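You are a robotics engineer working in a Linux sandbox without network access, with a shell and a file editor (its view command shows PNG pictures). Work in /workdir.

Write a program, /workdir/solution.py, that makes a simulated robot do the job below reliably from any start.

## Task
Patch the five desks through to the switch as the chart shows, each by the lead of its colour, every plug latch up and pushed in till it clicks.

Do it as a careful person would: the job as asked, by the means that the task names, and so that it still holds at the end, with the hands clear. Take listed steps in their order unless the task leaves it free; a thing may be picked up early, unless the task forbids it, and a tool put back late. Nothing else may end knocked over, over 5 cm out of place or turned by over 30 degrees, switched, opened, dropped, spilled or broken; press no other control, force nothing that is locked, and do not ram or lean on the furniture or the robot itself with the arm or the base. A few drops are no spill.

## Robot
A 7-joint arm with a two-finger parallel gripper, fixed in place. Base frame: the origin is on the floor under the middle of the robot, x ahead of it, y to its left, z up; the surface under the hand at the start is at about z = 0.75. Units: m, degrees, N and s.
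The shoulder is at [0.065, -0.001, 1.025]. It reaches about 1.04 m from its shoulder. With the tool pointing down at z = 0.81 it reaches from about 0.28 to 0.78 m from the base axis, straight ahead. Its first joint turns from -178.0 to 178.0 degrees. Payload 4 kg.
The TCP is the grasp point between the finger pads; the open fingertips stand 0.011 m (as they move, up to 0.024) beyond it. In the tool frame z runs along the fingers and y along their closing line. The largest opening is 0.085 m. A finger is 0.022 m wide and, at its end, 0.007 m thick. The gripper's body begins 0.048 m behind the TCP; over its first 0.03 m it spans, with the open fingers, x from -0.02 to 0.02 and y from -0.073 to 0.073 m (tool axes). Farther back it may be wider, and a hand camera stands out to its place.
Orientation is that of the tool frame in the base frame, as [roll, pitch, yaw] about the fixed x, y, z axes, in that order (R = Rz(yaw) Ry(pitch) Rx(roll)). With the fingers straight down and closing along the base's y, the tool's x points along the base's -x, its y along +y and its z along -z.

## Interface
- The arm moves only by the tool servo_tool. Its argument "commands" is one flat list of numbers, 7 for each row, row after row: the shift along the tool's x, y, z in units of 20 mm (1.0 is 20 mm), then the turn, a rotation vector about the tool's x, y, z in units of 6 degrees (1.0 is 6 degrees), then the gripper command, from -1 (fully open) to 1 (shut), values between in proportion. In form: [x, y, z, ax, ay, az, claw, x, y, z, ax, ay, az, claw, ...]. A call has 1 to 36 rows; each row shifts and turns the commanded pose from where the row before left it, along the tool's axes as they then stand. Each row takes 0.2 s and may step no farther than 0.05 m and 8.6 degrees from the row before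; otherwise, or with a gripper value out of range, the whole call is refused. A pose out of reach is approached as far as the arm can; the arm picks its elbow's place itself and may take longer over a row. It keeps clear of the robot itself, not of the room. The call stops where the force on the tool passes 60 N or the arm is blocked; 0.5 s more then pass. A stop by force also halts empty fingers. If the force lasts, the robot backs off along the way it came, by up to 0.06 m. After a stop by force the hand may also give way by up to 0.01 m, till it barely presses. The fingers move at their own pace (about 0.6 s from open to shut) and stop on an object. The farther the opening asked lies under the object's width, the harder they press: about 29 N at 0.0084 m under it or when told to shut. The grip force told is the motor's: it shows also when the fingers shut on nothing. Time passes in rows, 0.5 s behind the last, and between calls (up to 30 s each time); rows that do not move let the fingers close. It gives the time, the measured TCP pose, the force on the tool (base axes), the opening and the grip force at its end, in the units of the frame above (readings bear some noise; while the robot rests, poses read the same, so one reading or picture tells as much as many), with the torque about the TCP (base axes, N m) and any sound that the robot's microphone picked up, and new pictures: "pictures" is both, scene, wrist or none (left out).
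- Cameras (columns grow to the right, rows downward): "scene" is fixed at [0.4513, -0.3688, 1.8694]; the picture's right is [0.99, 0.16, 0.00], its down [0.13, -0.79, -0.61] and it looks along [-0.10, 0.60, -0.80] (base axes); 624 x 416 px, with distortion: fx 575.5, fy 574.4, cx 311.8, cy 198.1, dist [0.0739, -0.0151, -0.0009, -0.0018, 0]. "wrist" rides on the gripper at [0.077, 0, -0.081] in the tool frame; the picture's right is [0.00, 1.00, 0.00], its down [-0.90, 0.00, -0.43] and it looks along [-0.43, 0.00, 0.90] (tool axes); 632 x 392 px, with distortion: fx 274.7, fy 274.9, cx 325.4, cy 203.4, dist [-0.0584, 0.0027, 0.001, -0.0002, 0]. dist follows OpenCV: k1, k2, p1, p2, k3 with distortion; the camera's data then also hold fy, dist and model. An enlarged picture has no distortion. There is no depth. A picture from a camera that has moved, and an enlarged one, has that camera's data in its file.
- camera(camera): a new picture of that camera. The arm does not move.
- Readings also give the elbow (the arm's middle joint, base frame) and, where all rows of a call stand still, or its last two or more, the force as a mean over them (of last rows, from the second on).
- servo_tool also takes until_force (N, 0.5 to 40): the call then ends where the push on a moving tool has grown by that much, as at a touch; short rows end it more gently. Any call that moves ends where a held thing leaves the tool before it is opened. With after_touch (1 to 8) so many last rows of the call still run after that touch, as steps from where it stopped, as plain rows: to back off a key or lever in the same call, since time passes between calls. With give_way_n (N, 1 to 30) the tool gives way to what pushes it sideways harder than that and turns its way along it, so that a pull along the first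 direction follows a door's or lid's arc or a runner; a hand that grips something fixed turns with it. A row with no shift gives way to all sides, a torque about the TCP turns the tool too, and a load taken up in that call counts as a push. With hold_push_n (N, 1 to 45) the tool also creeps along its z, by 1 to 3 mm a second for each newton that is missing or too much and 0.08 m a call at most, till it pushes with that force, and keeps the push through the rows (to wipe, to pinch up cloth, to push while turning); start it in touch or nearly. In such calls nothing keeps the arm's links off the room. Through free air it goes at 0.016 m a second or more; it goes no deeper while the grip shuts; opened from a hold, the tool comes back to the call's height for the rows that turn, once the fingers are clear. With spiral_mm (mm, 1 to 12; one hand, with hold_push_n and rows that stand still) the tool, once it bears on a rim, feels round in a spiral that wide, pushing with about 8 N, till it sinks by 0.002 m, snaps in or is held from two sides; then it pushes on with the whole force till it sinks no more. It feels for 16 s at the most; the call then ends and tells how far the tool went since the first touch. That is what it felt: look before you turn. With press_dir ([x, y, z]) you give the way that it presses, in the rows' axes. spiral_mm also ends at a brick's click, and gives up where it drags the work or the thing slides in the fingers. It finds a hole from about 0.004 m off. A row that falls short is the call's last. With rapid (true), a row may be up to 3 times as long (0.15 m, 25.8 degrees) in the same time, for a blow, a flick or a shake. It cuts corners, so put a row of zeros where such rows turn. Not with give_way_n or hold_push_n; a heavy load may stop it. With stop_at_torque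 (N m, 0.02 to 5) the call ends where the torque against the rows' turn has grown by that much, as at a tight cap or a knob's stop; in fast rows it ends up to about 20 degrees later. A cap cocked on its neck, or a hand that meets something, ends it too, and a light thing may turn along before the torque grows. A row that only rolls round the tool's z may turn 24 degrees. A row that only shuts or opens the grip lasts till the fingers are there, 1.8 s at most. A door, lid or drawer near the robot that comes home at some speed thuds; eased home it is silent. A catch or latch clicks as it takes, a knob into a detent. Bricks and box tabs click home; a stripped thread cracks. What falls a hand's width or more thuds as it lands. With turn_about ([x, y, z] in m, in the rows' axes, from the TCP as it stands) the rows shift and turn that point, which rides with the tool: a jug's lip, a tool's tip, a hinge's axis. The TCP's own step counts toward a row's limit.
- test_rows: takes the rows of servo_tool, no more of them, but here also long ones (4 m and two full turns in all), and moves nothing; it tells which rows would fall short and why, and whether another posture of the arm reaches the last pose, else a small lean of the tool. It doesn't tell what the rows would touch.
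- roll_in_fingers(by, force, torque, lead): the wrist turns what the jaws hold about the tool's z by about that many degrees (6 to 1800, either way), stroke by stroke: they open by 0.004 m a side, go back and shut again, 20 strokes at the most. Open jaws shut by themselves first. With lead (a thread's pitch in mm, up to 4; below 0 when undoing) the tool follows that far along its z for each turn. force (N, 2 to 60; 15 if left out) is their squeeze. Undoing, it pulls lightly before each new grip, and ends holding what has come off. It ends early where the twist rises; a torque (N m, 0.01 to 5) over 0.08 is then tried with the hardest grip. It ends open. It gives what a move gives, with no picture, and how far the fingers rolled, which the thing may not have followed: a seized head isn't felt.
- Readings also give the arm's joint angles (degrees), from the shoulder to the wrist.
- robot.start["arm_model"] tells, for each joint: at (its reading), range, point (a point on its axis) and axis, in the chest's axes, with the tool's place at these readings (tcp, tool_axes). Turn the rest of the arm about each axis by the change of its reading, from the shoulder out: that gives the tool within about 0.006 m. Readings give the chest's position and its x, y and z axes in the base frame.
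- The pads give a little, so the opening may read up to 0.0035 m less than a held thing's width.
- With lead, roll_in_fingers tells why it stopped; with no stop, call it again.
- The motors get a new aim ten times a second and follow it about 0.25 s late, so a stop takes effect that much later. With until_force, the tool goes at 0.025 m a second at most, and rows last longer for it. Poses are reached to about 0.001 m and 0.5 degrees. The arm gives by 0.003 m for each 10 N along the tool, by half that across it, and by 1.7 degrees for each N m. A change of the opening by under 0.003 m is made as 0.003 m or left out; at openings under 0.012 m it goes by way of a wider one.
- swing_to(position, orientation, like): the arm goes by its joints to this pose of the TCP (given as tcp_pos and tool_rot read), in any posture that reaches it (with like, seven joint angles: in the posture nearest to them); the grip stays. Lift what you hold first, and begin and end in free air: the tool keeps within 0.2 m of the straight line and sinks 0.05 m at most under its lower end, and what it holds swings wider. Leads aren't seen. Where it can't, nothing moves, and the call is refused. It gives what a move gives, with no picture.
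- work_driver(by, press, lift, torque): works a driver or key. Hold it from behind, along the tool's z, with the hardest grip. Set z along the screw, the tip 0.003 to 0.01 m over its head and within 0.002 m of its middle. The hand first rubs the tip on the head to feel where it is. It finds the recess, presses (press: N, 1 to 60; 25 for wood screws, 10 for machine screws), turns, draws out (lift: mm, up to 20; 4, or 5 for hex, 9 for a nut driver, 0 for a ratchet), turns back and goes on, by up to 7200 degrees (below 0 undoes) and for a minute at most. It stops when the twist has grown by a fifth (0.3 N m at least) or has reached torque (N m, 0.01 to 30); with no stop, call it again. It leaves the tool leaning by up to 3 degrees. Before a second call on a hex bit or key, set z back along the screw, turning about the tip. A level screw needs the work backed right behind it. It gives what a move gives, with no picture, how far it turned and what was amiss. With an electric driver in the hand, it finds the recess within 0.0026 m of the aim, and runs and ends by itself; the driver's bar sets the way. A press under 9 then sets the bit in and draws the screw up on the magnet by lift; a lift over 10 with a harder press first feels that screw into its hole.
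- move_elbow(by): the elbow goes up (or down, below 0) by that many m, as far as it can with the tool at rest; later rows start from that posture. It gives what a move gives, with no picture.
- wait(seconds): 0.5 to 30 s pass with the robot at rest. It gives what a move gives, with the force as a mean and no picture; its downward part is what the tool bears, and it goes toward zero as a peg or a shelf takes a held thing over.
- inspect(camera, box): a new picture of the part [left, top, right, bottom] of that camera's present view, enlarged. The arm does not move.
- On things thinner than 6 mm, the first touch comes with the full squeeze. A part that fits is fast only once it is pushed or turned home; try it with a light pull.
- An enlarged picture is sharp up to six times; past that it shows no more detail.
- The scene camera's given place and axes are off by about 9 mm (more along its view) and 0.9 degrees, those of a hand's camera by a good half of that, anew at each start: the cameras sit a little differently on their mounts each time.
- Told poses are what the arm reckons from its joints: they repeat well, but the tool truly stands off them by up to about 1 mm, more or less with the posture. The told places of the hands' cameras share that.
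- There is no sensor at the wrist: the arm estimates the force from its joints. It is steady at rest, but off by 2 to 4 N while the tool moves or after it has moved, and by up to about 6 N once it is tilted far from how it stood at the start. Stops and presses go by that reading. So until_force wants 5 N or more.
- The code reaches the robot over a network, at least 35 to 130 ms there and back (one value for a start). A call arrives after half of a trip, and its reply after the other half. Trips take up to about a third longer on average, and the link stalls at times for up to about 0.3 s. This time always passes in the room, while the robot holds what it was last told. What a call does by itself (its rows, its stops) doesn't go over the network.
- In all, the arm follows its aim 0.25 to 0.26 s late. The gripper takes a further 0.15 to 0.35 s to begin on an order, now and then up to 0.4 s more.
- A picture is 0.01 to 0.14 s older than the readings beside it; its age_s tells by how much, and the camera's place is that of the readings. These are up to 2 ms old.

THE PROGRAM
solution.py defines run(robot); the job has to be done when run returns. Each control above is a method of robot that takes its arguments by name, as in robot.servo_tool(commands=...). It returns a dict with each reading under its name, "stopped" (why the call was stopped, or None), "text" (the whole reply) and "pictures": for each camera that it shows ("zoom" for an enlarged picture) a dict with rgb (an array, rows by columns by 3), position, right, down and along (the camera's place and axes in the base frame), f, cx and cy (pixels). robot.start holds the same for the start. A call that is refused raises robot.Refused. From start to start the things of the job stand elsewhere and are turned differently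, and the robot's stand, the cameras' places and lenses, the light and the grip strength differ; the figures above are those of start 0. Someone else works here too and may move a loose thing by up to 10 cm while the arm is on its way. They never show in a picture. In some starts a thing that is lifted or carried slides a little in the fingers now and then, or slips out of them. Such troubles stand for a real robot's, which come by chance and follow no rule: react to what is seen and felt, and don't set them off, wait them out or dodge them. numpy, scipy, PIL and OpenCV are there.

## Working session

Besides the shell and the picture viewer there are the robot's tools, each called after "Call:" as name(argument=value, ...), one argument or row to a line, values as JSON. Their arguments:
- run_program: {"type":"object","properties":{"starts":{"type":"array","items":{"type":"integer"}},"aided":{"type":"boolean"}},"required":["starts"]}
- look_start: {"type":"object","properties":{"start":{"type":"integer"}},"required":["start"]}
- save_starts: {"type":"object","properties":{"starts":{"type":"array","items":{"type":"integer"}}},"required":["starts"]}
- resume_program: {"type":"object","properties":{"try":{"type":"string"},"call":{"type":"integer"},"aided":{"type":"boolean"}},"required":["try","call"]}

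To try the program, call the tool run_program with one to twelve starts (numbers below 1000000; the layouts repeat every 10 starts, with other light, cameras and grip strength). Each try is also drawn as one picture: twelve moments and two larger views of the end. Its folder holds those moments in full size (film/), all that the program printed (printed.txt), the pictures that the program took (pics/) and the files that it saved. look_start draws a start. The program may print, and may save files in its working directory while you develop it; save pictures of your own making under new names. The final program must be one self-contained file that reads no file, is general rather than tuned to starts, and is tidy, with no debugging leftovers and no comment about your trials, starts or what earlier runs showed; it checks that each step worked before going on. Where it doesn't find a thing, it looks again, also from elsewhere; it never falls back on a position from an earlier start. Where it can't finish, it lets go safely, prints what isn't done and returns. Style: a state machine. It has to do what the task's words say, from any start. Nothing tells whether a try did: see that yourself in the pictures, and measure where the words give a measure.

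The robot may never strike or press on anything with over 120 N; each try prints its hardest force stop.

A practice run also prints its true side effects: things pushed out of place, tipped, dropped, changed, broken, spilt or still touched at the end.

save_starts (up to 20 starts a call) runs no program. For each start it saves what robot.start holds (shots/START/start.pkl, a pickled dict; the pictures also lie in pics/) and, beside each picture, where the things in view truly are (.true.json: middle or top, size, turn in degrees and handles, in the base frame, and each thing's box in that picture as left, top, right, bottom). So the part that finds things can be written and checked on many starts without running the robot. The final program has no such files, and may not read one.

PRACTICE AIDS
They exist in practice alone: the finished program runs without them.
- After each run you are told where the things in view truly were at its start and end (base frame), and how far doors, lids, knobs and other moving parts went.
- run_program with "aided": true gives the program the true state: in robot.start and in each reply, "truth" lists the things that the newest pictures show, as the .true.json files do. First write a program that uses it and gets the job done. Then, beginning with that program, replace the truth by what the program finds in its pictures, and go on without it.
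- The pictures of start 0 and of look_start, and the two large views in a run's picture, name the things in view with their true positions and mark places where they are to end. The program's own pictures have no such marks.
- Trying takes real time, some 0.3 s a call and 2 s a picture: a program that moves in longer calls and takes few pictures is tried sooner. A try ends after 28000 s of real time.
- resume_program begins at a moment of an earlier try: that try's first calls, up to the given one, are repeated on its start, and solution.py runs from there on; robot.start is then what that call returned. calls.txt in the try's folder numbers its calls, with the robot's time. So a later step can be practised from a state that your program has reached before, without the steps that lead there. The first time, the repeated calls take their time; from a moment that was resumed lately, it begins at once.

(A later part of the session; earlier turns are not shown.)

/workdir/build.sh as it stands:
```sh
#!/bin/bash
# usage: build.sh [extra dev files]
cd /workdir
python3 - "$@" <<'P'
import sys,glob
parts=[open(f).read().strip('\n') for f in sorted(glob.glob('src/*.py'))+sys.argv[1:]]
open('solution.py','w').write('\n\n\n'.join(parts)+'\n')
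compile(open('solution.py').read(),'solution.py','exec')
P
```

```bash
cd /workdir && cat src/g_grasp.py; cat dev/x4.py dev/x8.py dev/hook.py dev/trace.py
```

```text
@dataclass
class Grasp:
    """The tool's pose with the open fingertips on the table.  They come down `run_up` behind it
    and slide forward, which sweeps other cables off the plug.  Rolled, they also slide in from the side."""
    pos: np.ndarray
    axes: np.ndarray
    heading: float
    gap: float
    lean: float
    roll: float
    run_up: float

    @property
    def landing(self):
        return self.pos - level_axes(self.heading) @ [self.run_up, (self.roll - np.clip(self.roll, -15, 15)) / 6 * MM, 0]


def rolled_axes(heading, lean, roll):
    return Rotation.from_rotvec(level_axes(heading)[:, 0] * math.radians(roll)).as_matrix() @ tool_axes(heading, lean)


def grasp_at(bench, point, heading, gap, lean=0.0, roll=0.0, run_up=0.0):
    axes = rolled_axes(heading, lean, roll)
    tips = bench.above(point, np.abs(axes[2, :2]) @ [11 * MM, gap / 2 + 7 * MM])
    return Grasp(tips - axes[:, 2] * TIP, axes, heading, gap, lean, roll, run_up)


def hand_is_clear(plan, pos, axes, gap, margin=2 * MM):
    """Whether the hand can come straight down to this pose past the boxes and the seated plugs."""
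    heights = np.arange(0, 80, 3) * MM
    out, half = gap / 2 + np.interp(heights, *HAND.T), np.where(heights < 37 * MM, 11 * MM, 14 * MM)
    points = pos + np.vstack([np.column_stack([x * half, y * out, TIP - heights])
                              for x in (-1, 0, 1) for y in (-1, -0.5, 0, 0.5, 1)]) @ axes.T
    low = points[points[:, 2] < plan.bench.table + BOX_HEIGHT + margin]
    if any((box.distance(low) < margin).any() for box in plan.bench.boxes):
        return False
    for plug in plan.seated:
        x, y, z = ((low - plug.pos) @ plug.axes).T
        if ((x > TAIL - 8 * MM) & (np.abs(y) < BOOT[1] + margin) & (z < BOOT[2] + margin)).any():
            return False
    return True


def can_reach(point, heading, lean=0.0):
    """Whether the hand can hover over this point of the table with that heading."""
    hover = np.append(point[:2], TABLE_Z + HOVER)
    return abs(wrap(heading - bearing(point - SHOULDER))) < 152 and 0.28 < stretch(hover, heading, lean) < 0.72


def clutter(plan, plugs):
    """The plan's obstacles: 1 for a cable, 4 for a plug."""
    image = np.float32(plan.leads >= 0)
    for plug in plugs:
        paint_hull(image, plan.cells(plug.hull()), 4)
    return image


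def clutter_around(plan, plug, others, length):
    """The obstacles that stay when the plug is moved with that length of its cable."""
    moved = np.zeros(plan.leads.shape, np.uint8)
    course = np.vstack([plug.at(NOSE[0]), plug.cable[:round(length / LINK)]])
    cv2.polylines(moved, [plan.cells(course).round().astype(np.int32)], False, 1, round(24 * MM / plan.cell))
    image = clutter(plan, others)
    return np.where(moved & (plan.leads == plug.lead) & (image < 4), 0, image)


def under_fingers(plan, image, grasp, start, end):
    """The image under the fingertips while they slide from `start` to `end`, behind the grasp."""
    out = np.arange(-1, 10, 1.5) + grasp.gap / 2 / MM
    points = patch(np.arange(-start / MM - 12, 12.1 - end / MM, 2), [*out, *-out])
    return plan.lookup(grasp.pos + grasp.axes[:, 2] * TIP + points @ level_axes(grasp.heading).T, image)


def is_covered(plan, plug):
    leads = plan.lookup(plug.pos + patch(range(-20, 31), (-3, 0, 3)) @ plug.axes.T)
    return ((leads >= 0) & (leads != plug.lead)).sum() > 5


def plan_grasp(plan, plug, others, lean, tilt):
    """The plainest way to take the plug by its boot, with the camera behind it and the hand rolled
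    by about `tilt`, or None."""
    if not can_reach(plug.pos, plug.heading):
        return None
    image = clutter(plan, others)
    paint_hull(image, plan.cells(plug.hull(1.5 * MM)), 0)
    covered = is_covered(plan, plug)
    best_cost, best = math.inf, None
    for roll, gap, back, run_up in product((0, 8, -8, 13, -13), (22, 19), (2, 7, 11, -4), range(0, 49, 6)):
        cost = roll ** 2 / 32 + (22 - gap) / 4 + max(back, -3 * back) / 6 + run_up / 15 + (run_up > 0)
        if cost >= best_cost or abs(tilt + roll) > 42:
            continue
        grasp = grasp_at(plan.bench, plug.at(-back * MM), plug.heading, gap * MM, lean, tilt + roll, run_up * MM)
        landing = under_fingers(plan, image, grasp, grasp.run_up, grasp.run_up)
        if landing.mean() > 0.01:
            if covered or run_up or roll or landing.max() > 1:
                continue
            cost += 2
        if under_fingers(plan, image, grasp, grasp.run_up, 0).max() > 1:
            cost += 3
        if cost < best_cost and all(hand_is_clear(plan, pos, grasp.axes, grasp.gap) and plan.bench.to_edge(pos) > 0
                                    for pos in (grasp.pos, grasp.landing)):
            best_cost, best = cost, grasp
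    return best


def crowding(plan, image, pos, heading):
    """How poor a place this is for a plug that is to be picked up."""
    bench, axes = plan.bench, level_axes(heading)
    near = plan.lookup(pos + patch(range(-36, 37, 3), range(-27, 28, 3)) @ axes.T, image).mean()
    wide = plan.lookup(pos + patch(range(-54, 55, 6), range(-48, 49, 6)) @ axes.T, image).mean()
    ahead, left, _ = (pos - bench.middle) @ bench.axes
    astray = max(0, 85 * MM - bench.room(pos)) + max(0, ahead + 60 * MM) + 3 * max(0, 50 * MM - bench.to_edge(pos), abs(left) - 0.4)
    grasp = grasp_at(bench, pos, heading, OPEN)
    awkward = not (can_reach(pos, heading - 15) and can_reach(pos, heading + 15) and hand_is_clear(plan, grasp.pos, grasp.axes, OPEN, 12 * MM))
    return 30 * near + 15 * wide + astray / (15 * MM) + 4 * awkward


def other_way_round(cable):
    """Where a cable crosses itself at a flat angle, it may as well run round that loop the other way."""
    crossings = np.argwhere(np.triu(cdist(cable, cable) < 1.5 * CABLE_WIDTH, 20))
    start, end = max(crossings, key=lambda crossing: crossing[0] - crossing[1], default=(0, 0))
    return np.vstack([cable[:start], cable[end:start:-1], cable[end:]])


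def plan_tow(plan, plug, others, vain):
    """A grasp on the plug's cable, away from the spots where that was in vain, and points and
    headings for the hand that bring the plug into the open.  None if the cable has no free stretch."""
    bench, image = plan.bench, clutter(plan, others)
    best_cost, best = math.inf, None
    for k in range(3, min(len(plug.cable) - 3, round(0.6 * CABLE_LENGTH / LINK)), 2):
        length = k * LINK
        if length / (60 * MM) + 1 > best_cost:
            break
        spot, heading = plug.cable[k], bearing(plug.cable[k - 2] - plug.cable[k + 2])
        grasp = grasp_at(bench, spot, heading if can_reach(spot, heading) else heading + 180, 17 * MM)
        if (under_fingers(plan, image, grasp, 2 * MM, -2 * MM).mean() > 0.01 or bench.to_edge(spot) < 15 * MM
                or not can_reach(spot, grasp.heading) or not hand_is_clear(plan, grasp.pos, grasp.axes, grasp.gap, 3 * MM)):
            continue
        liftable = plug.score and length < 90 * MM and not plan.on_top(plug, length + 30 * MM)
        around = clutter_around(plan, plug, others, length + (0.03 if liftable else 0.1))
        effort = length / (60 * MM) + 4 * sum(np.linalg.norm((old - spot)[:2]) < 35 * MM for old in vain)
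        cost, path = (plan_swing if liftable else plan_pull)(plan, plug, around, grasp, length, best_cost - effort)
        if path:
            best_cost, best = cost + effort, (grasp, spot, path)
    return best


def may_tow(plan, plug, grasp, length, hand, turn):
    """Whether the hand may go there with the cable, held that far from the plug."""
    def strain(point):
        taut = [np.linalg.norm(point - seated.at(TAIL)) + length + plug.unseen + 50 * MM - CABLE_LENGTH
                for seated in plan.seated if seated.lead == plug.lead]
        return np.array([55 * MM - bench.to_edge(point), abs(bench.aside(point)) - WORKING_WIDTH / 2, *taut])

    bench, heading = plan.bench, grasp.heading + turn
    return ((strain(hand) <= np.maximum(strain(grasp.pos), 0)).all() and can_reach(hand, heading)
            and hand_is_clear(plan, hand, tool_axes(heading), grasp.gap, 3 * MM))


def plan_pull(plan, plug, around, grasp, length, best_cost):
    """The cheapest straight pull that trails the plug into the open, and its cost."""
    rod, best = (plug.pos - grasp.pos)[:2], None
    reach, k = np.linalg.norm(rod) + plug.unseen, round(length / LINK)
    for angle in range(-100, 101, 20):
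        way, path = level_axes(bearing(plug.cable[k + 2] - plug.cable[k - 2]) + angle)[:, 0], []
        trailer, turn = grasp.pos[:2] + unit(rod) * reach, 0
        for n in range(1, 31):
            hand, cost = grasp.pos + way * n * 10 * MM, n / 10 + abs(angle) / 150
            trailer = hand[:2] + unit(trailer - hand[:2]) * reach
            turn += np.clip(wrap(bearing(trailer - hand[:2]) - bearing(rod) - turn), -7, 7)
            if cost > best_cost or not may_tow(plan, plug, grasp, length, hand, turn):
                break
            path.append((hand + UP * 18 * MM, grasp.heading + turn))
            if n >= 4 and n % 2 == 0:
                trailing = plug.heading if reach > 0.15 else bearing(rod)
                cost += crowding(plan, around, plan.bench.above(trailer, BOOT[2]), trailing + turn)
                if cost < best_cost:
                    best_cost, best = cost, [(grasp.pos + UP * 18 * MM, grasp.heading), path[-1]]
    return best_cost, best


def plan_swing(plan, plug, around, grasp, length, best_cost):
    """The cheapest way to lift the plug by a short bit of its cable and lay it in the open, and its cost."""
    rod, best = (plug.pos - grasp.pos) * [1, 1, 0], None
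    for shift, turn in product(patch(range(-144, 145, 18), range(-144, 145, 18)), (0, 25, -25, 50, -50)):
        cost = np.linalg.norm(shift) / (70 * MM) + abs(turn) / 50
        hand, swung = grasp.pos + shift, level_axes(turn) @ rod
        if cost > best_cost or np.linalg.norm(shift + swung - rod) < 30 * MM:
            continue
        cost += crowding(plan, around, plan.bench.above(hand + swung, BOOT[2]), plug.heading + turn)
        if cost < best_cost and may_tow(plan, plug, grasp, length, hand, turn):
            lift, heading = UP * (length + 45 * MM), grasp.heading + turn
            best_cost, best = cost, [(grasp.pos + lift, grasp.heading), (hand + lift + unit(swung) * length / 2, heading),
                                     (hand + UP * 18 * MM, heading)]
    return best_cost, best


def brink(bench, plug):
    """Where the plug's cable runs over the table's edge, or None."""
    return next((point for point in plug.cable if bench.to_edge(point) < 0), None)


def winding(plug, twin):
    """Above zero for a pair's left plug: its cable turns to its right, and its twin lies there."""
    ways = np.diff(plug.cable[::4], axis=0)
    turn = wrap(np.diff(np.degrees(np.arctan2(ways[:, 1], ways[:, 0])))).sum()
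    return turn + 60 * unit(plug.pos - twin.pos) @ plug.axes[:, 1]


@dataclass(eq=False)
class Siding:
    """Where a lead waits for its turn: the places of its plugs, then points along it.  With a path
    for the shut fingers, it has to be drawn there by its bend."""
    outline: np.ndarray
    cost: float
    path: list = None


def outline_of(plugs):
    return np.vstack([plugs[0].pos, plugs[-1].pos, *(plug.at(20 * MM) for plug in plugs),
                      *(plug.cable[:round(CABLE_LENGTH / LINK / len(plugs)):4] for plug in plugs)])


def hemmed_in(plan, pos, heading):
    grasp = grasp_at(plan.bench, pos, heading, OPEN)
    return not (can_reach(pos, heading) and plan.bench.to_edge(pos) > 15 * MM and hand_is_clear(plan, grasp.pos, grasp.axes, OPEN))


def hook_at(plan, point, heading, gap=0.0):
    """The pose that has the fingertips on this point, or None.  Far out they lean, and then
    turn away from the robot."""
    bench = plan.bench
    lean, turn = (np.interp(stretch(bench.above(point, HOVER)), span, [0, 30]) for span in ([0.68, 0.78], [0.78, 0.85]))
    heading += np.clip(wrap(bearing(point - SHOULDER) - heading), -turn, turn)
    hook = grasp_at(bench, point + level_axes(heading)[:, 0] * min(lean / 3, 8) * MM, heading, gap, lean)
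    on_table = bench.to_edge(point) > 20 * MM and abs(bench.aside(point)) < WORKING_WIDTH / 2
    return hook if on_table and can_reach(hook.pos, heading, lean) and hand_is_clear(plan, hook.pos, hook.axes, gap, 4 * MM) else None


def find_bend(plugs):
    """The middle of a free lead's cable and the way into that bend, or None if the lead isn't folded."""
    cable, between = max((plug.cable for plug in plugs), key=len), (plugs[0].pos + plugs[-1].pos) / 2
    if len(plugs) < 2 or len(cable) * LINK < 0.58 * CABLE_LENGTH:
        return None
    k = max(range(round(0.4 * CABLE_LENGTH / LINK), min(round(0.6 * CABLE_LENGTH / LINK), len(cable) - 7)),
            key=lambda k: np.linalg.norm(cable[k] - between))
    inward = unit(cable[k - 7] + cable[k + 7] - 2 * cable[k])
    return (cable[k], inward) if inward @ unit(between - cable[k]) > 0.6 else None


def within_reach(pos, heading=0.0, lean=0.0):
    """The point, or one that is nearer to the robot."""
    while stretch(pos, heading, lean) > 0.705:
        pos = pos - unit((pos - SHOULDER) * [1, 1, 0]) * 5 * MM
    return pos


def plan_hoist(plan, plugs, others, jacks, flip):
    """A grasp on a free lead's bend, and points, headings and leans for the hand that lift the lead
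    and lay it down, on its other face if `flip`: its plugs in the open, its bend in front of its jacks.  Or None."""
    found = find_bend(plugs)
    if not found:
        return None
    bench, (bend, inward) = plan.bench, found
    image = np.where(plan.leads == plugs[0].lead, 0, clutter(plan, others))
    side = min((90, -90), key=lambda side: abs(wrap(bearing(inward) + side - bearing(bend - SHOULDER))))
    grasp = hook_at(plan, bend, bearing(inward) + side)
    if grasp:
        facing = level_axes(grasp.heading - side)[:, 0]
        spot = min((point for plug in plugs for point in plug.cable if np.linalg.norm(point - bend) < 15 * MM), key=facing.dot)
        grasp = hook_at(plan, spot + facing * 3 * MM, bearing(inward) + side, 20 * MM)
    if not grasp or under_fingers(plan, image, grasp, 0, 0).mean() > (0.6 if flip else 0.01):
        return None
    cost, middle, heading = min(landings(plan, image, others, jacks), key=lambda landing: landing[0])
    global INFO; INFO = cost, middle, heading
    if cost > 6:
        return None
    path = []
    for height, farthest in ((120, 20), (250, 120), (370, 240)):
        spots = [bench.above(bend + inward * along * MM, height * MM) for along in range(20, farthest + 1, 20)]
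        pos = next((pos for pos in spots if stretch(pos, grasp.heading, grasp.lean) < 0.705), spots[-1])
        path.append((within_reach(pos, grasp.heading, grasp.lean), grasp.heading, grasp.lean))
    path.append((within_reach(path[-1][0]), grasp.heading, 0))
    twist = wrap(heading + side + 180 * flip - bearing(middle - SHOULDER))
    lean = grasp.lean if abs(twist) < 90 else 0
    for along, height, share in ((15, 370, 1), (5, 335, 1), (-65, 305, 1), (-155, 230, 0.8), (-235, 120, 0.4), (-275, 42, 0)):
        pos = bench.above(middle + level_axes(heading)[:, 0] * along * MM, height * MM)
        azimuth = bearing(pos - SHOULDER)
        facing = azimuth + np.clip(twist + wrap(bearing(middle - SHOULDER) - azimuth), -150, 150)
        # Held less aslant than it was gripped, the lead hangs behind the fingers.
        path.append((pos + level_axes(facing)[:, 0] * share * min(grasp.lean - lean, 22) * 3.2 * MM, facing, share * lean))
    return grasp, spot, path


def landings(plan, image, others, jacks):
    """Places for the middle between a hoisted lead's plugs: cost, point and heading."""
    bench = plan.bench
    waiting = np.float32(np.isin(plan.solid, [plug.lead for plug in others]))
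    for front, left, turn, side in product(range(120, 241, 15), range(220, 421, 20), (60, 75, 90, 105), (1, -1)):
        middle, heading = bench.spot(-front * MM, side * left * MM, BOOT[2]), bench.heading + side * turn
        axes = level_axes(heading)
        bend = middle - axes[:, 0] * CABLE_LENGTH / 2
        if stretch(bench.above(middle + axes[:, 0] * 15 * MM, 0.37)) < 0.715 and bench.to_edge(bend) > 60 * MM:
            yield (np.mean([crowding(plan, image, middle + axes[:, 1] * y * MM, heading) for y in (-65, -30, 30, 65)]) * 2
                   + 60 * plan.lookup(middle + patch(range(-300, 0, 6), range(-54, 55, 3)) @ axes.T, waiting).mean()
                   + max(drag_of(bend, jack) for jack in jacks) / (40 * MM) + abs(turn - 80) / 30 + abs(left - 340) / 200), middle, heading


def drag_of(bend, jack):
    """How far a lead's bend is dragged when one of its plugs is taken to the jack."""
    return max(0, np.linalg.norm(jack - bend) - CABLE_LENGTH / 2 - 30 * MM)


def round_about(bench, plugs, goal):
    """Points that take the first plug round its lead's bend to the goal, so that its cable doesn't push the bend away."""
    found = find_bend(plugs)
    if not found:
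        return []
    start, end = ((point - found[0]) * [1, 1, 0] for point in (plugs[0].pos, goal))
    swing = wrap(bearing(end) - bearing(start))
    points = [found[0] + level_axes(turn) @ start * 0.9 for turn in np.linspace(0, swing, 2 + int(abs(swing) / 50))[1:-1]]
    return [bench.above(point, HOVER + 30 * MM) - bench.axes[:, 0] * max(0, bench.to_edge(point) - bench.depth) for point in points]


def plan_sidings(plan, plugs, others):
    """The places that a free lead can be drawn to by its bend.  It keeps its shape and swings into
    line like a trailer."""
    found = find_bend(plugs)
    if not found:
        return []
    (bend, inward), outline, sidings = found, outline_of(plugs), []
    room = ndimage.distance_transform_edt((clutter(plan, plugs + others) == 0) & (plan.leads != HIDDEN)) * plan.cell
    spots = bend + patch(range(16, 31, 2), range(-6, 7, 2)) @ level_axes(bearing(inward)).T
    spot = max(spots, key=lambda spot: min(plan.lookup(spot, room), 18 * MM))
    if plan.lookup(spot, room) <= 12 * MM:
        return []
    foreign = np.float32((plan.solid >= 0) & (plan.solid != plugs[0].lead))
    in_the_way = cv2.dilate(foreign, np.ones((round(14 * MM / plan.cell),) * 2))
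    axis = (bend - outline[:2].mean(0)) * [1, 1, 0]
    heading = min(bearing(axis) + 90, bearing(axis) - 90, key=lambda heading: abs(wrap(heading - bearing(bend - SHOULDER))))
    contact = bend + unit(spot - bend) * (7 * MM + CABLE_WIDTH / 2)
    for angle in range(-60, 61, 15):
        way, cost = level_axes(bearing(axis) + angle)[:, 0], 1.5 + abs(angle) / 45
        path = [hook_at(plan, spot, heading), hook_at(plan, contact, heading)]
        for n in range(1, 29):
            lag = 2 * math.atan(math.tan(math.radians(angle / 2)) * math.exp(-n * 10 * MM / np.linalg.norm(axis)))
            turn, point = angle - math.degrees(lag), contact + way * n * 10 * MM
            moved = point + (outline - contact) @ level_axes(turn).T
            path.append(hook_at(plan, point, heading + turn))
            # Leaning along their way, the fingertips would ride up on the cable.
            if any(hook is None for hook in path) or path[-1].axes[:, 2] @ way > 0.1 or plan.lookup(point, in_the_way):
                break
            cost += 0.03 + 0.5 * plan.lookup(moved[:2], in_the_way).sum()
            if n % 3 == 1 and n > 1 and hook_at(plan, point + way * 20 * MM, heading + turn):
                poor = sum(6 * hemmed_in(plan, pos, plug.heading + turn) for pos, plug in zip(moved, plugs))
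                brim = np.interp(plan.bench.to_edge(moved).min() / MM, [0, 15, 35], [12, 3, 0])
                sidings.append(Siding(moved, cost + poor + brim, path.copy()))
    return sidings


def jostling(first, later, beneath):
    """How much two waiting leads get in each other's way, for all pairs of their sidings.  Worst
    is to lift the first from beneath the later."""
    a, b = (np.array([siding.outline[:, :2] for siding in sidings]) for sidings in (first, later))
    gaps = cdist(a.reshape(-1, 2), b.reshape(-1, 2)).reshape(a.shape[:2] + b.shape[:2]) / MM
    touching = np.interp(gaps.min((1, 3)), [10, 25], [10 + 4 * beneath, 0])
    touching[0, 0] = 14 * beneath
    return (touching + np.interp(gaps[:, :2].min(3), [16, 34], [3, 0]).sum(1)
            + np.interp(gaps[..., :2].min(1), [16, 34], [1.5, 0]).sum(2))


def exposure(bench, seats, spots, woven):
    """How much a lead in these seats gets in the way of plugs at these spots.  It comes to lie in
    a V that points at the robot, and shuts them in or covers them.  The second is worse for a
    lead that is woven into another, as it can't be hoisted out."""
    right, left = sorted(((seat.at(TAIL) - bench.middle) @ bench.axes[:, :2] for seat in seats), key=lambda tail: tail[1])
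    sag = np.array([0.92 * math.sqrt(max(CABLE_LENGTH ** 2 - np.sum((left - right) ** 2), 0)) / 2, 0])
    corners = np.array([right, right - 0.2 * sag, (left + right) / 2 - sag, left - 0.2 * sag, left])
    course = np.linspace(corners[:-1], corners[1:], 20).reshape(-1, 2)
    spots = (spots - bench.middle) @ bench.axes[:, :2]
    distance = np.linalg.norm(spots[..., None, :] - course, axis=-1).min(-1)
    inside = spots[..., 0] > np.interp(spots[..., 1], corners[1:4, 1], corners[1:4, 0], math.inf, math.inf)
    return np.interp(np.where(inside, -distance, distance) / MM, [-60, -30, 15, 55], [2.5, 6, 6, 0] if woven else [5, 5, 4, 0])
MAX_ROUNDS = 32
MAX_ROUNDS = 32
_plan_hoist, _FLIPS = plan_hoist, []
def plan_hoist(plan, plugs, others, jacks, flip):
    force = not _FLIPS and len(others) <= 2
    h = _plan_hoist(plan, plugs, others, jacks, flip or force)
    if h and (flip or force):
        _FLIPS.append(1); note('    [0] FLIP', 'forced' if force else '')
    return h


# ---------------------------------------------------------------- development only
import pickle, time
_notes = None
def note(*w):
    global _notes
    if _notes is None: _notes = open('notes.txt', 'w')
    print(*w, file=_notes, flush=True)
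class Spy:
    def __init__(s, robot):
        s._r = robot; s.start = robot.start; s.Refused = robot.Refused; s.n = 0; s.truth = robot.start.get('truth'); s.last = robot.start; s.tag=''; s.part = 0; s.log = open('log00.pkl', 'wb')
    def __getattr__(s, name):
        def call(**k):
            rep = getattr(s._r, name)(**k); s.n += 1
            if 'tcp_pos' in rep: s.last = rep
            if rep.get('pictures') and 'truth' in rep: s.truth = rep['truth']
            if s.log.tell() > 25e6: s.part += 1; s.log = open(f'log{s.part:02d}.pkl', 'wb')
            pickle.dump((s.n, name, k, s.tag, {a: b for a, b in rep.items() if a != 'text'}), s.log); s.log.flush()
            if rep['stopped'] and 'as much as was asked' not in rep['stopped']: note(f'   [{s.n}] STOP', rep['stopped'][:110])
            if rep.get('heard') and rep['heard'] != 'snap': note(f'   [{s.n}] heard', rep['heard'], rep.get('contact_force'))
            if any(a.startswith('out of reach') for a in rep): note(f'   [{s.n}] SHORT', [str(b)[:90] for a, b in rep.items() if a.startswith('out of reach')])
            return rep
        return call
np.set_printoptions(precision=4, suppress=True, linewidth=200)
def _fmt(x):
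    if isinstance(x, Plug):
        r = Rotation.from_matrix(x.axes).as_euler('ZYX', degrees=True)
        return f'P{x.lead}({x.pos[0]:.4f},{x.pos[1]:.4f},{x.pos[2]:.4f} y{r[0]:.1f} p{r[1]:.1f} r{r[2]:.1f} s{x.score:.2f})'
    if isinstance(x, Grasp): return f'G(gap{x.gap*1e3:.0f} roll{np.degrees(np.arcsin(x.axes[2,1])):.0f} run{x.run_up*1e3:.0f})'
    if isinstance(x, tuple): return ' '.join(_fmt(y) for y in x)
    if isinstance(x, np.ndarray): return str(np.round(x, 1 if np.abs(x).max() > 0.9 else 4))
    if isinstance(x, (float, np.floating)): return f'{x:.4f}'
    return str(x).replace('\n', '')
class Dev(Job):
    def say(s, *w): note('   ', f'[{s.robot.n}]', *[_fmt(x) for x in w])
    def recover(s, state, trouble):
        import traceback; note('    EXC', traceback.format_exc().strip().split('\n')[-1]); open('exc.txt', 'a').write(traceback.format_exc())
        return Job.recover(s, state, trouble)
    def step(s, state):
        s.robot.tag = state.name
        pickle.dump((s.robot.n, state.name, {k: (dict(v.__dict__) if isinstance(v, Plug) else v) for k, v in s.__dict__.items() if k in ('plug', 'held', 'jack')},
                     [(k.lead, s.boxes.index(k.box), k.index, k.filled, k is getattr(s, 'socket', None)) for k in s.sockets]), s.states); s.states.flush()
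        new = Job.step(s, state)
        if state is State.PICK: note(f'[{s.robot.n}] t={s.robot.last["time_s"]:.0f}', new.name, s.socket.name, _fmt(s.plug))
        if state is State.READ and new is State.CHOOSE:
            pickle.dump((s.eye.mount, [(b.foot, b.heading) for b in s.boxes], s.palette.white, s.palette.hues, s.bench.depth), open('cal.pkl', 'wb'))
        if state in (State.INSPECT, State.ALIGN) and s.robot.truth:
            ref = s.plug if state is State.INSPECT else s.in_hand()
            c = [t for t in s.robot.truth if 'plug' in t['name'] and t['name'].split()[0] == colour_name(s.palette.hues[ref.lead])]
            if c:
                t = min(c, key=lambda t: np.linalg.norm(t['centre'] - ref.pos))
                note('        truth-est', np.round((t['centre'] - ref.at(3.9e-3)) @ ref.axes * 1e3, 1), 'yaw', round(wrap(t['yaw'] + 90 - ref.heading), 1), 'tilt', t['tilt'], 'q', np.round(s.arm.joints).astype(int))
        if new.value != state.value + 1 and state not in (State.CHOOSE, State.PICK, State.TOW) and not (state is State.RELEASE and s.socket.filled) : note(f'    [{s.robot.n}] {state.name} -> {new.name}')
        return new
def run(robot):
    j = Dev(Spy(robot)); j.states = open('states.pkl', 'wb'); j.run(); note('time', j.robot.last['time_s'], 'calls', j.robot.n, 'rounds', j.rounds)
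```

```bash
cd /workdir && ./build.sh dev/hook.py dev/trace.py dev/x8.py && cp -r src tmp/src_029 && python3 -c "import solution" && echo ok
```

```text
ok
```

Call:
run_program(
  starts=[180,181,182,183,184,185,186,187,188,189,192,195],
  aided=true,
)

```text
start 180: the program ran to its end; ended at 1340 s after 486 calls; force stops 0; side effects: none; picture: runs/029_start180/film.png
truly, at the start (base frame, m): yellow patch lead middle [0.587, 0.305, 0.753]; yellow plug middle [0.453, 0.385, 0.756], turned 62.0 degrees; yellow plug middle [0.472, 0.422, 0.756], turned 62.0 degrees; blue patch lead middle [0.447, 0.111, 0.753]; blue plug middle [0.34, 0.232, 0.756], turned 34.0 degrees; blue plug middle [0.375, 0.255, 0.756], turned 34.0 degrees; red patch lead middle [0.26, 0.569, 0.753]; red plug middle [0.363, 0.444, 0.756], turned -133.0 degrees; red plug middle [0.392, 0.475, 0.756], turned -133.0 degrees; green patch lead middle [0.116, 0.514, 0.753]; green plug middle [0.257, 0.434, 0.756], turned -112.0 degrees; green plug middle [0.272, 0.473, 0.756], turned -112.0 degrees; orange patch lead middle [0.147, 0.363, 0.752]; orange plug middle [0.287, 0.282, 0.756], turned -113.0 degrees; orange plug middle [0.303, 0.321, 0.756], turned -113.0 degrees
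truly, at the end (base frame, m): yellow patch lead middle [0.317, 0.412, 0.763]; yellow plug middle [0.298, 0.622, 0.78], turned -45.0 degrees; yellow plug middle [0.537, 0.383, 0.78], turned -46.0 degrees; blue patch lead middle [0.313, 0.397, 0.765]; blue plug middle [0.325, 0.595, 0.78], turned -45.0 degrees; blue plug middle [0.51, 0.41, 0.78], turned -46.0 degrees; red patch lead middle [0.376, 0.354, 0.764]; red plug middle [0.591, 0.329, 0.78], turned -45.0 degrees; red plug middle [0.352, 0.568, 0.78], turned -45.0 degrees; green patch lead middle [0.367, 0.344, 0.763]; green plug middle [0.564, 0.356, 0.78], turned -46.0 degrees; green plug middle [0.379, 0.541, 0.78], turned -44.0 degrees; orange patch lead middle [0.44, 0.283, 0.761]; orange plug middle [0.645, 0.275, 0.78], turned -45.0 degrees; orange plug middle [0.432, 0.487, 0.78], turned -44.0 degrees

start 181: the program ran to its end; ended at 1595 s after 617 calls; force stops 0; side effects: patch blue lead a on the floor; patch blue lead b on the floor; picture: runs/029_start181/film.png
truly, at the start (base frame, m): yellow patch lead middle [0.483, 0.253, 0.754]; yellow plug middle [0.414, 0.399, 0.756], turned 16.0 degrees; yellow plug middle [0.454, 0.41, 0.756], turned 16.0 degrees; blue patch lead middle [0.61, 0.191, 0.753]; blue plug middle [0.484, 0.293, 0.756], turned 44.0 degrees; blue plug middle [0.514, 0.322, 0.756], turned 44.0 degrees; red patch lead middle [0.318, 0.61, 0.754]; red plug middle [0.416, 0.478, 0.756], turned -143.0 degrees; red plug middle [0.44, 0.51, 0.756], turned -135.0 degrees; green patch lead middle [0.246, 0.644, 0.754]; green plug middle [0.28, 0.49, 0.756], turned -155.0 degrees; green plug middle [0.347, 0.511, 0.756], turned -141.0 degrees;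 orange patch lead middle [0.226, 0.466, 0.753]; orange plug middle [0.292, 0.318, 0.756], turned -149.0 degrees; orange plug middle [0.327, 0.34, 0.756], turned -148.0 degrees
truly, at the end (base frame, m): yellow patch lead middle [0.36, 0.436, 0.76]; yellow plug middle [0.334, 0.657, 0.78], turned -44.0 degrees; yellow plug middle [0.572, 0.418, 0.78], turned -46.0 degrees; blue patch lead middle [0.532, -0.081, 0.003]; blue plug middle [0.326, -0.026, 0.006], turned -116.0 degrees; red patch lead middle [0.407, 0.43, 0.765]; red plug middle [0.626, 0.365, 0.78], turned -46.0 degrees; red plug middle [0.387, 0.603, 0.78], turned -44.0 degrees; green patch lead middle [0.39, 0.439, 0.761]; green plug middle [0.599, 0.392, 0.78], turned -46.0 degrees; green plug middle [0.414, 0.577, 0.78], turned -46.0 degrees; orange patch lead middle [0.474, 0.318, 0.763]; orange plug middle [0.68, 0.311, 0.78], turned -46.0 degrees; orange plug middle [0.468, 0.523, 0.78], turned -44.0 degrees
Not done: blue lead in 008
Not done: blue lead in 1

start 182: the program ran to its end; ended at 1866 s after 710 calls; force stops 0; side effects: none; picture: runs/029_start182/film.png
truly, at the start (base frame, m): yellow patch lead middle [0.67, 0.162, 0.754]; yellow plug middle [0.58, 0.294, 0.756], turned 25.0 degrees; yellow plug middle [0.604, 0.31, 0.756], turned 33.0 degrees; blue patch lead middle [0.577, 0.153, 0.754]; blue plug middle [0.429, 0.2, 0.756], turned 57.0 degrees; blue plug middle [0.436, 0.244, 0.756], turned 62.0 degrees; red patch lead middle [0.224, 0.513, 0.755]; red plug middle [0.362, 0.427, 0.756], turned -112.0 degrees; red plug middle [0.378, 0.467, 0.757], turned -115.0 degrees; green patch lead middle [0.252, 0.547, 0.753]; green plug middle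 [0.269, 0.382, 0.756], turned -164.0 degrees; green plug middle [0.337, 0.407, 0.758], turned -161.0 degrees; orange patch lead middle [0.163, 0.35, 0.752]; orange plug middle [0.294, 0.256, 0.756], turned -118.0 degrees; orange plug middle [0.314, 0.293, 0.756], turned -118.0 degrees
truly, at the end (base frame, m): yellow patch lead middle [0.389, 0.374, 0.774]; yellow plug middle [0.333, 0.587, 0.78], turned -45.0 degrees; yellow plug middle [0.572, 0.347, 0.78], turned -46.0 degrees; blue patch lead middle [0.348, 0.365, 0.769]; blue plug middle [0.36, 0.56, 0.78], turned -46.0 degrees; blue plug middle [0.546, 0.374, 0.78], turned -43.0 degrees; red patch lead middle [0.405, 0.338, 0.76]; red plug middle [0.626, 0.294, 0.78], turned -46.0 degrees; red plug middle [0.387, 0.533, 0.78], turned -45.0 degrees; green patch lead middle [0.402, 0.325, 0.767]; green plug middle [0.599, 0.321, 0.78], turned -47.0 degrees; green plug middle [0.414, 0.506, 0.78], turned -44.0 degrees; orange patch lead middle [0.453, 0.295, 0.772]; orange plug middle [0.679, 0.24, 0.78], turned -47.0 degrees; orange plug middle [0.467, 0.452, 0.78], turned -47.0 degrees

start 183: the program ran to its end; ended at 1405 s after 530 calls; force stops 0; side effects: none; picture: runs/029_start183/film.png
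truly, at the start (base frame, m): yellow patch lead middle [0.553, 0.195, 0.753]; yellow plug middle [0.417, 0.283, 0.756], turned 50.0 degrees; yellow plug middle [0.444, 0.315, 0.756], turned 50.0 degrees; blue patch lead middle [0.434, 0.209, 0.753]; blue plug middle [0.287, 0.254, 0.756], turned 80.0 degrees; blue plug middle [0.294, 0.295, 0.756], turned 80.0 degrees; red patch lead middle [0.166, 0.67, 0.753]; red plug middle [0.233, 0.539, 0.756], turned -169.0 degrees; red plug middle [0.274, 0.547, 0.756], turned -169.0 degrees; green patch lead middle [0.168, 0.513, 0.753]; green plug middle [0.263, 0.382, 0.756], turned -137.0 degrees; green plug middle [0.293, 0.411, 0.756], turned -137.0 degrees; orange patch lead middle [0.067, 0.356, 0.749]; orange plug middle [0.214, 0.291, 0.756], turned -107.0 degrees; orange plug middle [0.226, 0.331, 0.756], turned -107.0 degrees; patch chart middle [0.567, 0.595, 0.883], turned -46.0 degrees
truly, at the end (base frame, m): yellow patch lead middle [0.25, 0.408, 0.763]; yellow plug middle [0.227, 0.622, 0.78], turned -44.0 degrees; yellow plug middle [0.466, 0.383, 0.78], turned -46.0 degrees; blue patch lead middle [0.239, 0.401, 0.764]; blue plug middle [0.254, 0.595, 0.78], turned -45.0 degrees; blue plug middle [0.439, 0.41, 0.78], turned -45.0 degrees; red patch lead middle [0.309, 0.347, 0.764]; red plug middle [0.52, 0.329, 0.78], turned -46.0 degrees; red plug middle [0.281, 0.568, 0.78], turned -44.0 degrees; green patch lead middle [0.298, 0.343, 0.764]; green plug middle [0.493, 0.356, 0.78], turned -46.0 degrees; green plug middle [0.308, 0.541, 0.78], turned -44.0 degrees; orange patch lead middle [0.369, 0.283, 0.761]; orange plug middle [0.574, 0.275, 0.78], turned -45.0 degrees; orange plug middle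 [0.362, 0.487, 0.78], turned -45.0 degrees

start 184: the program ran to its end; ended at 1480 s after 549 calls; force stops 0; side effects: none; picture: runs/029_start184/film.png
truly, at the start (base frame, m): yellow patch lead middle [0.635, 0.203, 0.753]; yellow plug middle [0.49, 0.276, 0.756], turned 56.0 degrees; yellow plug middle [0.514, 0.311, 0.756], turned 56.0 degrees; blue patch lead middle [0.571, 0.059, 0.753]; blue plug middle [0.461, 0.178, 0.756], turned 35.0 degrees; blue plug middle [0.495, 0.202, 0.756], turned 35.0 degrees; red patch lead middle [0.252, 0.555, 0.753]; red plug middle [0.362, 0.436, 0.756], turned -130.0 degrees; red plug middle [0.389, 0.468, 0.756], turned -130.0 degrees; green patch lead middle [0.301, 0.451, 0.753]; green plug middle [0.39, 0.334, 0.756], turned -159.0 degrees; green plug middle [0.429, 0.349, 0.756], turned -159.0 degrees; orange patch lead middle [0.232, 0.377, 0.753]; orange plug middle [0.34, 0.257, 0.756], turned -130.0 degrees; orange plug middle [0.367, 0.289, 0.756], turned -130.0 degrees
truly, at the end (base frame, m): yellow patch lead middle [0.359, 0.372, 0.763]; yellow plug middle [0.333, 0.586, 0.78], turned -44.0 degrees; yellow plug middle [0.572, 0.348, 0.78], turned -47.0 degrees; blue patch lead middle [0.349, 0.362, 0.764]; blue plug middle [0.36, 0.56, 0.78], turned -44.0 degrees; blue plug middle [0.546, 0.374, 0.78], turned -45.0 degrees; red patch lead middle [0.412, 0.319, 0.763]; red plug middle [0.626, 0.294, 0.78], turned -47.0 degrees; red plug middle [0.387, 0.532, 0.78], turned -44.0 degrees; green patch lead middle [0.417, 0.301, 0.761]; green plug middle [0.599, 0.321, 0.78], turned -46.0 degrees; green plug middle [0.414, 0.506, 0.78], turned -44.0 degrees; orange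 patch lead middle [0.471, 0.248, 0.764]; orange plug middle [0.68, 0.24, 0.78], turned -45.0 degrees; orange plug middle [0.468, 0.452, 0.78], turned -44.0 degrees

start 185: the program ran to its end; ended at 1469 s after 535 calls; force stops 0; side effects: patch green lead a on the floor; picture: runs/029_start185/film.png
truly, at the start (base frame, m): yellow patch lead middle [0.603, -0.126, 0.753]; yellow plug middle [0.546, 0.02, 0.756], turned 24.0 degrees; yellow plug middle [0.584, 0.037, 0.756], turned 24.0 degrees; blue patch lead middle [0.37, -0.124, 0.752]; blue plug middle [0.434, 0.024, 0.756], turned -31.0 degrees; blue plug middle [0.47, 0.003, 0.756], turned -31.0 degrees; red patch lead middle [0.632, 0.365, 0.753]; red plug middle [0.608, 0.21, 0.756], turned 169.0 degrees; red plug middle [0.649, 0.202, 0.756], turned 169.0 degrees; green patch lead middle [0.475, 0.395, 0.754]; green plug middle [0.472, 0.235, 0.756], turned -175.0 degrees; green plug middle [0.499, 0.234, 0.756], turned -178.0 degrees; orange patch lead middle [0.427, 0.279, 0.753]; orange plug middle [0.399, 0.116, 0.756], turned 177.0 degrees; orange plug middle [0.441, 0.122, 0.756], turned 176.0 degrees
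truly, at the end (base frame, m): yellow patch lead middle [0.515, 0.166, 0.765]; yellow plug middle [0.65, 0.329, 0.78], turned -89.0 degrees; yellow plug middle [0.65, -0.009, 0.78], turned -90.0 degrees; blue patch lead middle [0.505, 0.158, 0.761]; blue plug middle [0.65, 0.291, 0.78], turned -89.0 degrees; blue plug middle [0.65, 0.03, 0.78], turned -91.0 degrees; red patch lead middle [0.517, 0.081, 0.763]; red plug middle [0.65, -0.084, 0.78], turned -91.0 degrees; red plug middle [0.65, 0.253, 0.78], turned -89.0 degrees; green patch lead middle [0.281, -0.295, 0.027]; green plug middle [0.166, -0.137, 0.053], turned 168.0 degrees; orange patch lead middle [0.509, -0.007, 0.764]; orange plug middle [0.651, -0.161, 0.78], turned -90.0 degrees; orange plug middle [0.65, 0.139, 0.78], turned -90.0 degrees
Not done: green lead in 010
Not done: green lead in 3

start 186: the program ran to its end; ended at 1172 s after 447 calls; force stops 0; side effects: none; picture: runs/029_start186/film.png
truly, at the start (base frame, m): yellow patch lead middle [0.563, 0.216, 0.753]; yellow plug middle [0.451, 0.333, 0.756], turned 36.0 degrees; yellow plug middle [0.485, 0.358, 0.756], turned 36.0 degrees; blue patch lead middle [0.427, 0.118, 0.753]; blue plug middle [0.285, 0.196, 0.756], turned 54.0 degrees; blue plug middle [0.31, 0.23, 0.756], turned 54.0 degrees; red patch lead middle [0.245, 0.482, 0.753]; red plug middle [0.376, 0.382, 0.756], turned -108.0 degrees; red plug middle [0.389, 0.422, 0.756], turned -108.0 degrees; green patch lead middle [0.097, 0.541, 0.754]; green plug middle [0.158, 0.399, 0.756], turned -136.0 degrees; green plug middle [0.225, 0.428, 0.756], turned -137.0 degrees; orange patch lead middle [0.151, 0.429, 0.753]; orange plug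 middle [0.258, 0.309, 0.756], turned -128.0 degrees; orange plug middle [0.286, 0.34, 0.756], turned -132.0 degrees
truly, at the end (base frame, m): yellow patch lead middle [0.285, 0.373, 0.763]; yellow plug middle [0.263, 0.586, 0.78], turned -44.0 degrees; yellow plug middle [0.502, 0.348, 0.78], turned -46.0 degrees; blue patch lead middle [0.279, 0.361, 0.764]; blue plug middle [0.289, 0.56, 0.78], turned -45.0 degrees; blue plug middle [0.475, 0.375, 0.78], turned -46.0 degrees; red patch lead middle [0.337, 0.323, 0.764]; red plug middle [0.555, 0.294, 0.78], turned -46.0 degrees; red plug middle [0.316, 0.533, 0.78], turned -44.0 degrees; green patch lead middle [0.357, 0.293, 0.762]; green plug middle [0.529, 0.32, 0.78], turned -45.0 degrees; green plug middle [0.343, 0.506, 0.78], turned -44.0 degrees; orange patch lead middle [0.397, 0.258, 0.763]; orange plug middle [0.609, 0.24, 0.78], turned -45.0 degrees; orange plug middle [0.397, 0.452, 0.78], turned -45.0 degrees

start 187: the program ran to its end; ended at 1482 s after 553 calls; force stops 0; side effects: none; picture: runs/029_start187/film.png
truly, at the start (base frame, m): yellow patch lead middle [0.537, 0.365, 0.753]; yellow plug middle [0.403, 0.443, 0.756], turned 65.0 degrees; yellow plug middle [0.421, 0.481, 0.756], turned 65.0 degrees; blue patch lead middle [0.356, 0.221, 0.753]; blue plug middle [0.247, 0.341, 0.756], turned 35.0 degrees; blue plug middle [0.282, 0.365, 0.756], turned 35.0 degrees; red patch lead middle [0.162, 0.746, 0.753]; red plug middle [0.233, 0.607, 0.756], turned -156.0 degrees; red plug middle [0.272, 0.624, 0.756], turned -156.0 degrees; green patch lead middle [0.148, 0.579, 0.753]; green plug middle [0.229, 0.439, 0.756], turned -142.0 degrees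; green plug middle [0.262, 0.465, 0.756], turned -142.0 degrees; orange patch lead middle [0.001, 0.623, 0.753]; orange plug middle [0.082, 0.483, 0.756], turned -143.0 degrees; orange plug middle [0.115, 0.509, 0.756], turned -143.0 degrees
truly, at the end (base frame, m): yellow patch lead middle [0.235, 0.529, 0.764]; yellow plug middle [0.192, 0.728, 0.78], turned -45.0 degrees; yellow plug middle [0.431, 0.489, 0.78], turned -46.0 degrees; blue patch lead middle [0.206, 0.505, 0.763]; blue plug middle [0.219, 0.701, 0.78], turned -45.0 degrees; blue plug middle [0.404, 0.516, 0.78], turned -45.0 degrees; red patch lead middle [0.277, 0.476, 0.765]; red plug middle [0.484, 0.435, 0.78], turned -46.0 degrees; red plug middle [0.246, 0.674, 0.78], turned -44.0 degrees; green patch lead middle [0.26, 0.454, 0.761]; green plug middle [0.458, 0.462, 0.78], turned -46.0 degrees; green plug middle [0.273, 0.647, 0.78], turned -44.0 degrees; orange patch lead middle [0.332, 0.39, 0.765]; orange plug middle [0.538, 0.381, 0.78], turned -45.0 degrees; orange plug middle [0.326, 0.594, 0.78], turned -45.0 degrees

start 188: the program ran to its end; ended at 1571 s after 567 calls; force stops 0; side effects: none; picture: runs/029_start188/film.png
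truly, at the start (base frame, m): yellow patch lead middle [0.625, 0.266, 0.753]; yellow plug middle [0.486, 0.336, 0.756], turned 67.0 degrees; yellow plug middle [0.503, 0.375, 0.756], turned 67.0 degrees; blue patch lead middle [0.41, 0.187, 0.753]; blue plug middle [0.309, 0.313, 0.756], turned 31.0 degrees; blue plug middle [0.345, 0.335, 0.756], turned 31.0 degrees; red patch lead middle [0.239, 0.582, 0.754]; red plug middle [0.365, 0.48, 0.756], turned -122.0 degrees; red plug middle [0.385, 0.515, 0.756], turned -123.0 degrees; green patch lead middle [0.227, 0.583, 0.755]; green plug middle [0.261, 0.43, 0.756], turned -151.0 degrees; green plug middle [0.307, 0.438, 0.756], turned -159.0 degrees; orange patch lead middle [0.095, 0.501, 0.753]; orange plug middle [0.188, 0.37, 0.756], turned -137.0 degrees; orange plug middle [0.219, 0.398, 0.756], turned -137.0 degrees
truly, at the end (base frame, m): yellow patch lead middle [0.283, 0.45, 0.761]; yellow plug middle [0.263, 0.657, 0.78], turned -45.0 degrees; yellow plug middle [0.501, 0.418, 0.78], turned -46.0 degrees; blue patch lead middle [0.276, 0.435, 0.765]; blue plug middle [0.29, 0.63, 0.78], turned -45.0 degrees; blue plug middle [0.475, 0.445, 0.78], turned -45.0 degrees; red patch lead middle [0.341, 0.39, 0.763]; red plug middle [0.555, 0.365, 0.78], turned -47.0 degrees; red plug middle [0.317, 0.603, 0.78], turned -44.0 degrees; green patch lead middle [0.332, 0.381, 0.76]; green plug middle [0.528, 0.392, 0.78], turned -46.0 degrees; green plug middle [0.343, 0.576, 0.78], turned -44.0 degrees; orange patch lead middle [0.401, 0.319, 0.763]; orange plug middle [0.609, 0.311, 0.78], turned -47.0 degrees; orange plug middle [0.397, 0.523, 0.78], turned -44.0 degrees

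start 189: the program ran to its end; ended at 1453 s after 535 calls; force stops 0; side effects: none; picture: runs/029_start189/film.png
truly, at the start (base frame, m): yellow patch lead middle [0.625, -0.08, 0.753]; yellow plug middle [0.57, 0.064, 0.756], turned 28.0 degrees; yellow plug middle [0.608, 0.084, 0.756], turned 28.0 degrees; blue patch lead middle [0.35, -0.108, 0.75]; blue plug middle [0.407, 0.044, 0.756], turned -28.0 degrees; blue plug middle [0.444, 0.024, 0.756], turned -28.0 degrees; red patch lead middle [0.64, 0.338, 0.753]; red plug middle [0.607, 0.187, 0.756], turned 161.0 degrees; red plug middle [0.647, 0.174, 0.756], turned 161.0 degrees; green patch lead middle [0.503, 0.298, 0.753]; green plug middle [0.499, 0.136, 0.756], turned -174.0 degrees; green plug middle [0.541, 0.141, 0.756], turned -174.0 degrees; orange patch lead middle [0.421, 0.335, 0.753]; orange plug middle [0.419, 0.174, 0.756], turned -173.0 degrees; orange plug middle [0.461, 0.179, 0.756], turned -173.0 degrees
truly, at the end (base frame, m): yellow patch lead middle [0.516, 0.168, 0.765]; yellow plug middle [0.65, 0.329, 0.78], turned -89.0 degrees; yellow plug middle [0.65, -0.008, 0.78], turned -90.0 degrees; blue patch lead middle [0.505, 0.16, 0.761]; blue plug middle [0.65, 0.291, 0.78], turned -89.0 degrees; blue plug middle [0.65, 0.03, 0.78], turned -91.0 degrees; red patch lead middle [0.517, 0.078, 0.763]; red plug middle [0.65, -0.085, 0.78], turned -91.0 degrees; red plug middle [0.65, 0.253, 0.78], turned -89.0 degrees; green patch lead middle [0.504, 0.084, 0.764]; green plug middle [0.65, -0.047, 0.78], turned -91.0 degrees; green plug middle [0.65, 0.215, 0.78], turned -89.0 degrees; orange patch lead middle [0.509, -0.008, 0.765]; orange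 plug middle [0.65, -0.161, 0.78], turned -90.0 degrees; orange plug middle [0.65, 0.139, 0.78], turned -90.0 degrees

start 192: the program ran to its end; ended at 1750 s after 690 calls; force stops 0; side effects: none; picture: runs/029_start192/film.png
truly, at the start (base frame, m): yellow patch lead middle [0.67, 0.162, 0.754]; yellow plug middle [0.58, 0.294, 0.756], turned 25.0 degrees; yellow plug middle [0.604, 0.31, 0.756], turned 33.0 degrees; blue patch lead middle [0.577, 0.153, 0.754]; blue plug middle [0.429, 0.2, 0.756], turned 57.0 degrees; blue plug middle [0.436, 0.244, 0.756], turned 62.0 degrees; red patch lead middle [0.224, 0.513, 0.755]; red plug middle [0.362, 0.427, 0.756], turned -112.0 degrees; red plug middle [0.378, 0.467, 0.757], turned -115.0 degrees; green patch lead middle [0.252, 0.547, 0.753]; green plug middle [0.269, 0.382, 0.756], turned -164.0 degrees; green plug middle [0.337, 0.407, 0.758], turned -161.0 degrees; orange patch lead middle [0.163, 0.35, 0.752]; orange plug middle [0.294, 0.256, 0.756], turned -118.0 degrees; orange plug middle [0.314, 0.293, 0.756], turned -118.0 degrees; patch chart middle [0.672, 0.562, 0.883], turned -45.0 degrees
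truly, at the end (base frame, m): yellow patch lead middle [0.406, 0.334, 0.788]; yellow plug middle [0.369, 0.456, 0.767], turned -9.0 degrees; yellow plug middle [0.572, 0.348, 0.78], turned -46.0 degrees; blue patch lead middle [0.307, 0.343, 0.756]; blue plug middle [0.107, 0.272, 0.644], turned 43.0 degrees; blue plug middle [0.546, 0.374, 0.78], turned -44.0 degrees; red patch lead middle [0.427, 0.332, 0.772]; red plug middle [0.625, 0.294, 0.78], turned -47.0 degrees; red plug middle [0.387, 0.532, 0.78], turned -43.0 degrees; green patch lead middle [0.416, 0.325, 0.77]; green plug middle [0.599, 0.321, 0.78], turned -47.0 degrees; green plug middle [0.414, 0.505, 0.78], turned -43.0 degrees; orange patch lead middle [0.469, 0.297, 0.792]; orange plug middle [0.679, 0.24, 0.78], turned -47.0 degrees; orange plug middle [0.467, 0.452, 0.78], turned -47.0 degrees
Not done: yellow lead in 007
Not done: blue lead in 008

start 195: the program ran to its end; ended at 1958 s after 746 calls; force stops 0; side effects: none; picture: runs/029_start195/film.png
truly, at the start (base frame, m): yellow patch lead middle [0.603, -0.126, 0.753]; yellow plug middle [0.546, 0.02, 0.756], turned 24.0 degrees; yellow plug middle [0.584, 0.037, 0.756], turned 24.0 degrees; blue patch lead middle [0.37, -0.124, 0.752]; blue plug middle [0.434, 0.024, 0.756], turned -31.0 degrees; blue plug middle [0.47, 0.003, 0.756], turned -31.0 degrees; red patch lead middle [0.632, 0.365, 0.753]; red plug middle [0.608, 0.21, 0.756], turned 169.0 degrees; red plug middle [0.649, 0.202, 0.756], turned 169.0 degrees; green patch lead middle [0.475, 0.395, 0.754]; green plug middle [0.472, 0.235, 0.756], turned -175.0 degrees; green plug middle [0.499, 0.234, 0.756], turned -178.0 degrees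; orange patch lead middle [0.427, 0.279, 0.753]; orange plug middle [0.399, 0.116, 0.756], turned 177.0 degrees; orange plug middle [0.441, 0.122, 0.756], turned 176.0 degrees; patch chart middle [0.875, 0.084, 0.883], turned -90.0 degrees
truly, at the end (base frame, m): yellow patch lead middle [0.403, -0.246, 0.68]; yellow plug middle [0.353, -0.233, 0.447], turned -6.0 degrees; yellow plug middle [0.517, -0.312, 0.76], turned 121.0 degrees; blue patch lead middle [0.507, 0.156, 0.766]; blue plug middle [0.65, 0.291, 0.78], turned -89.0 degrees; blue plug middle [0.648, 0.029, 0.78], turned -90.0 degrees; red patch lead middle [0.517, 0.081, 0.763]; red plug middle [0.65, -0.084, 0.78], turned -92.0 degrees; red plug middle [0.65, 0.253, 0.78], turned -89.0 degrees; green patch lead middle [0.503, 0.083, 0.764]; green plug middle [0.65, -0.046, 0.78], turned -91.0 degrees; green plug middle [0.65, 0.215, 0.78], turned -89.0 degrees; orange patch lead middle [0.509, -0.007, 0.768]; orange plug middle [0.65, -0.161, 0.78], turned -91.0 degrees; orange plug middle [0.65, 0.139, 0.78], turned -89.0 degrees
Not done: yellow lead in 007
Not done: yellow lead in 2
Not done: blue lead in 1
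```

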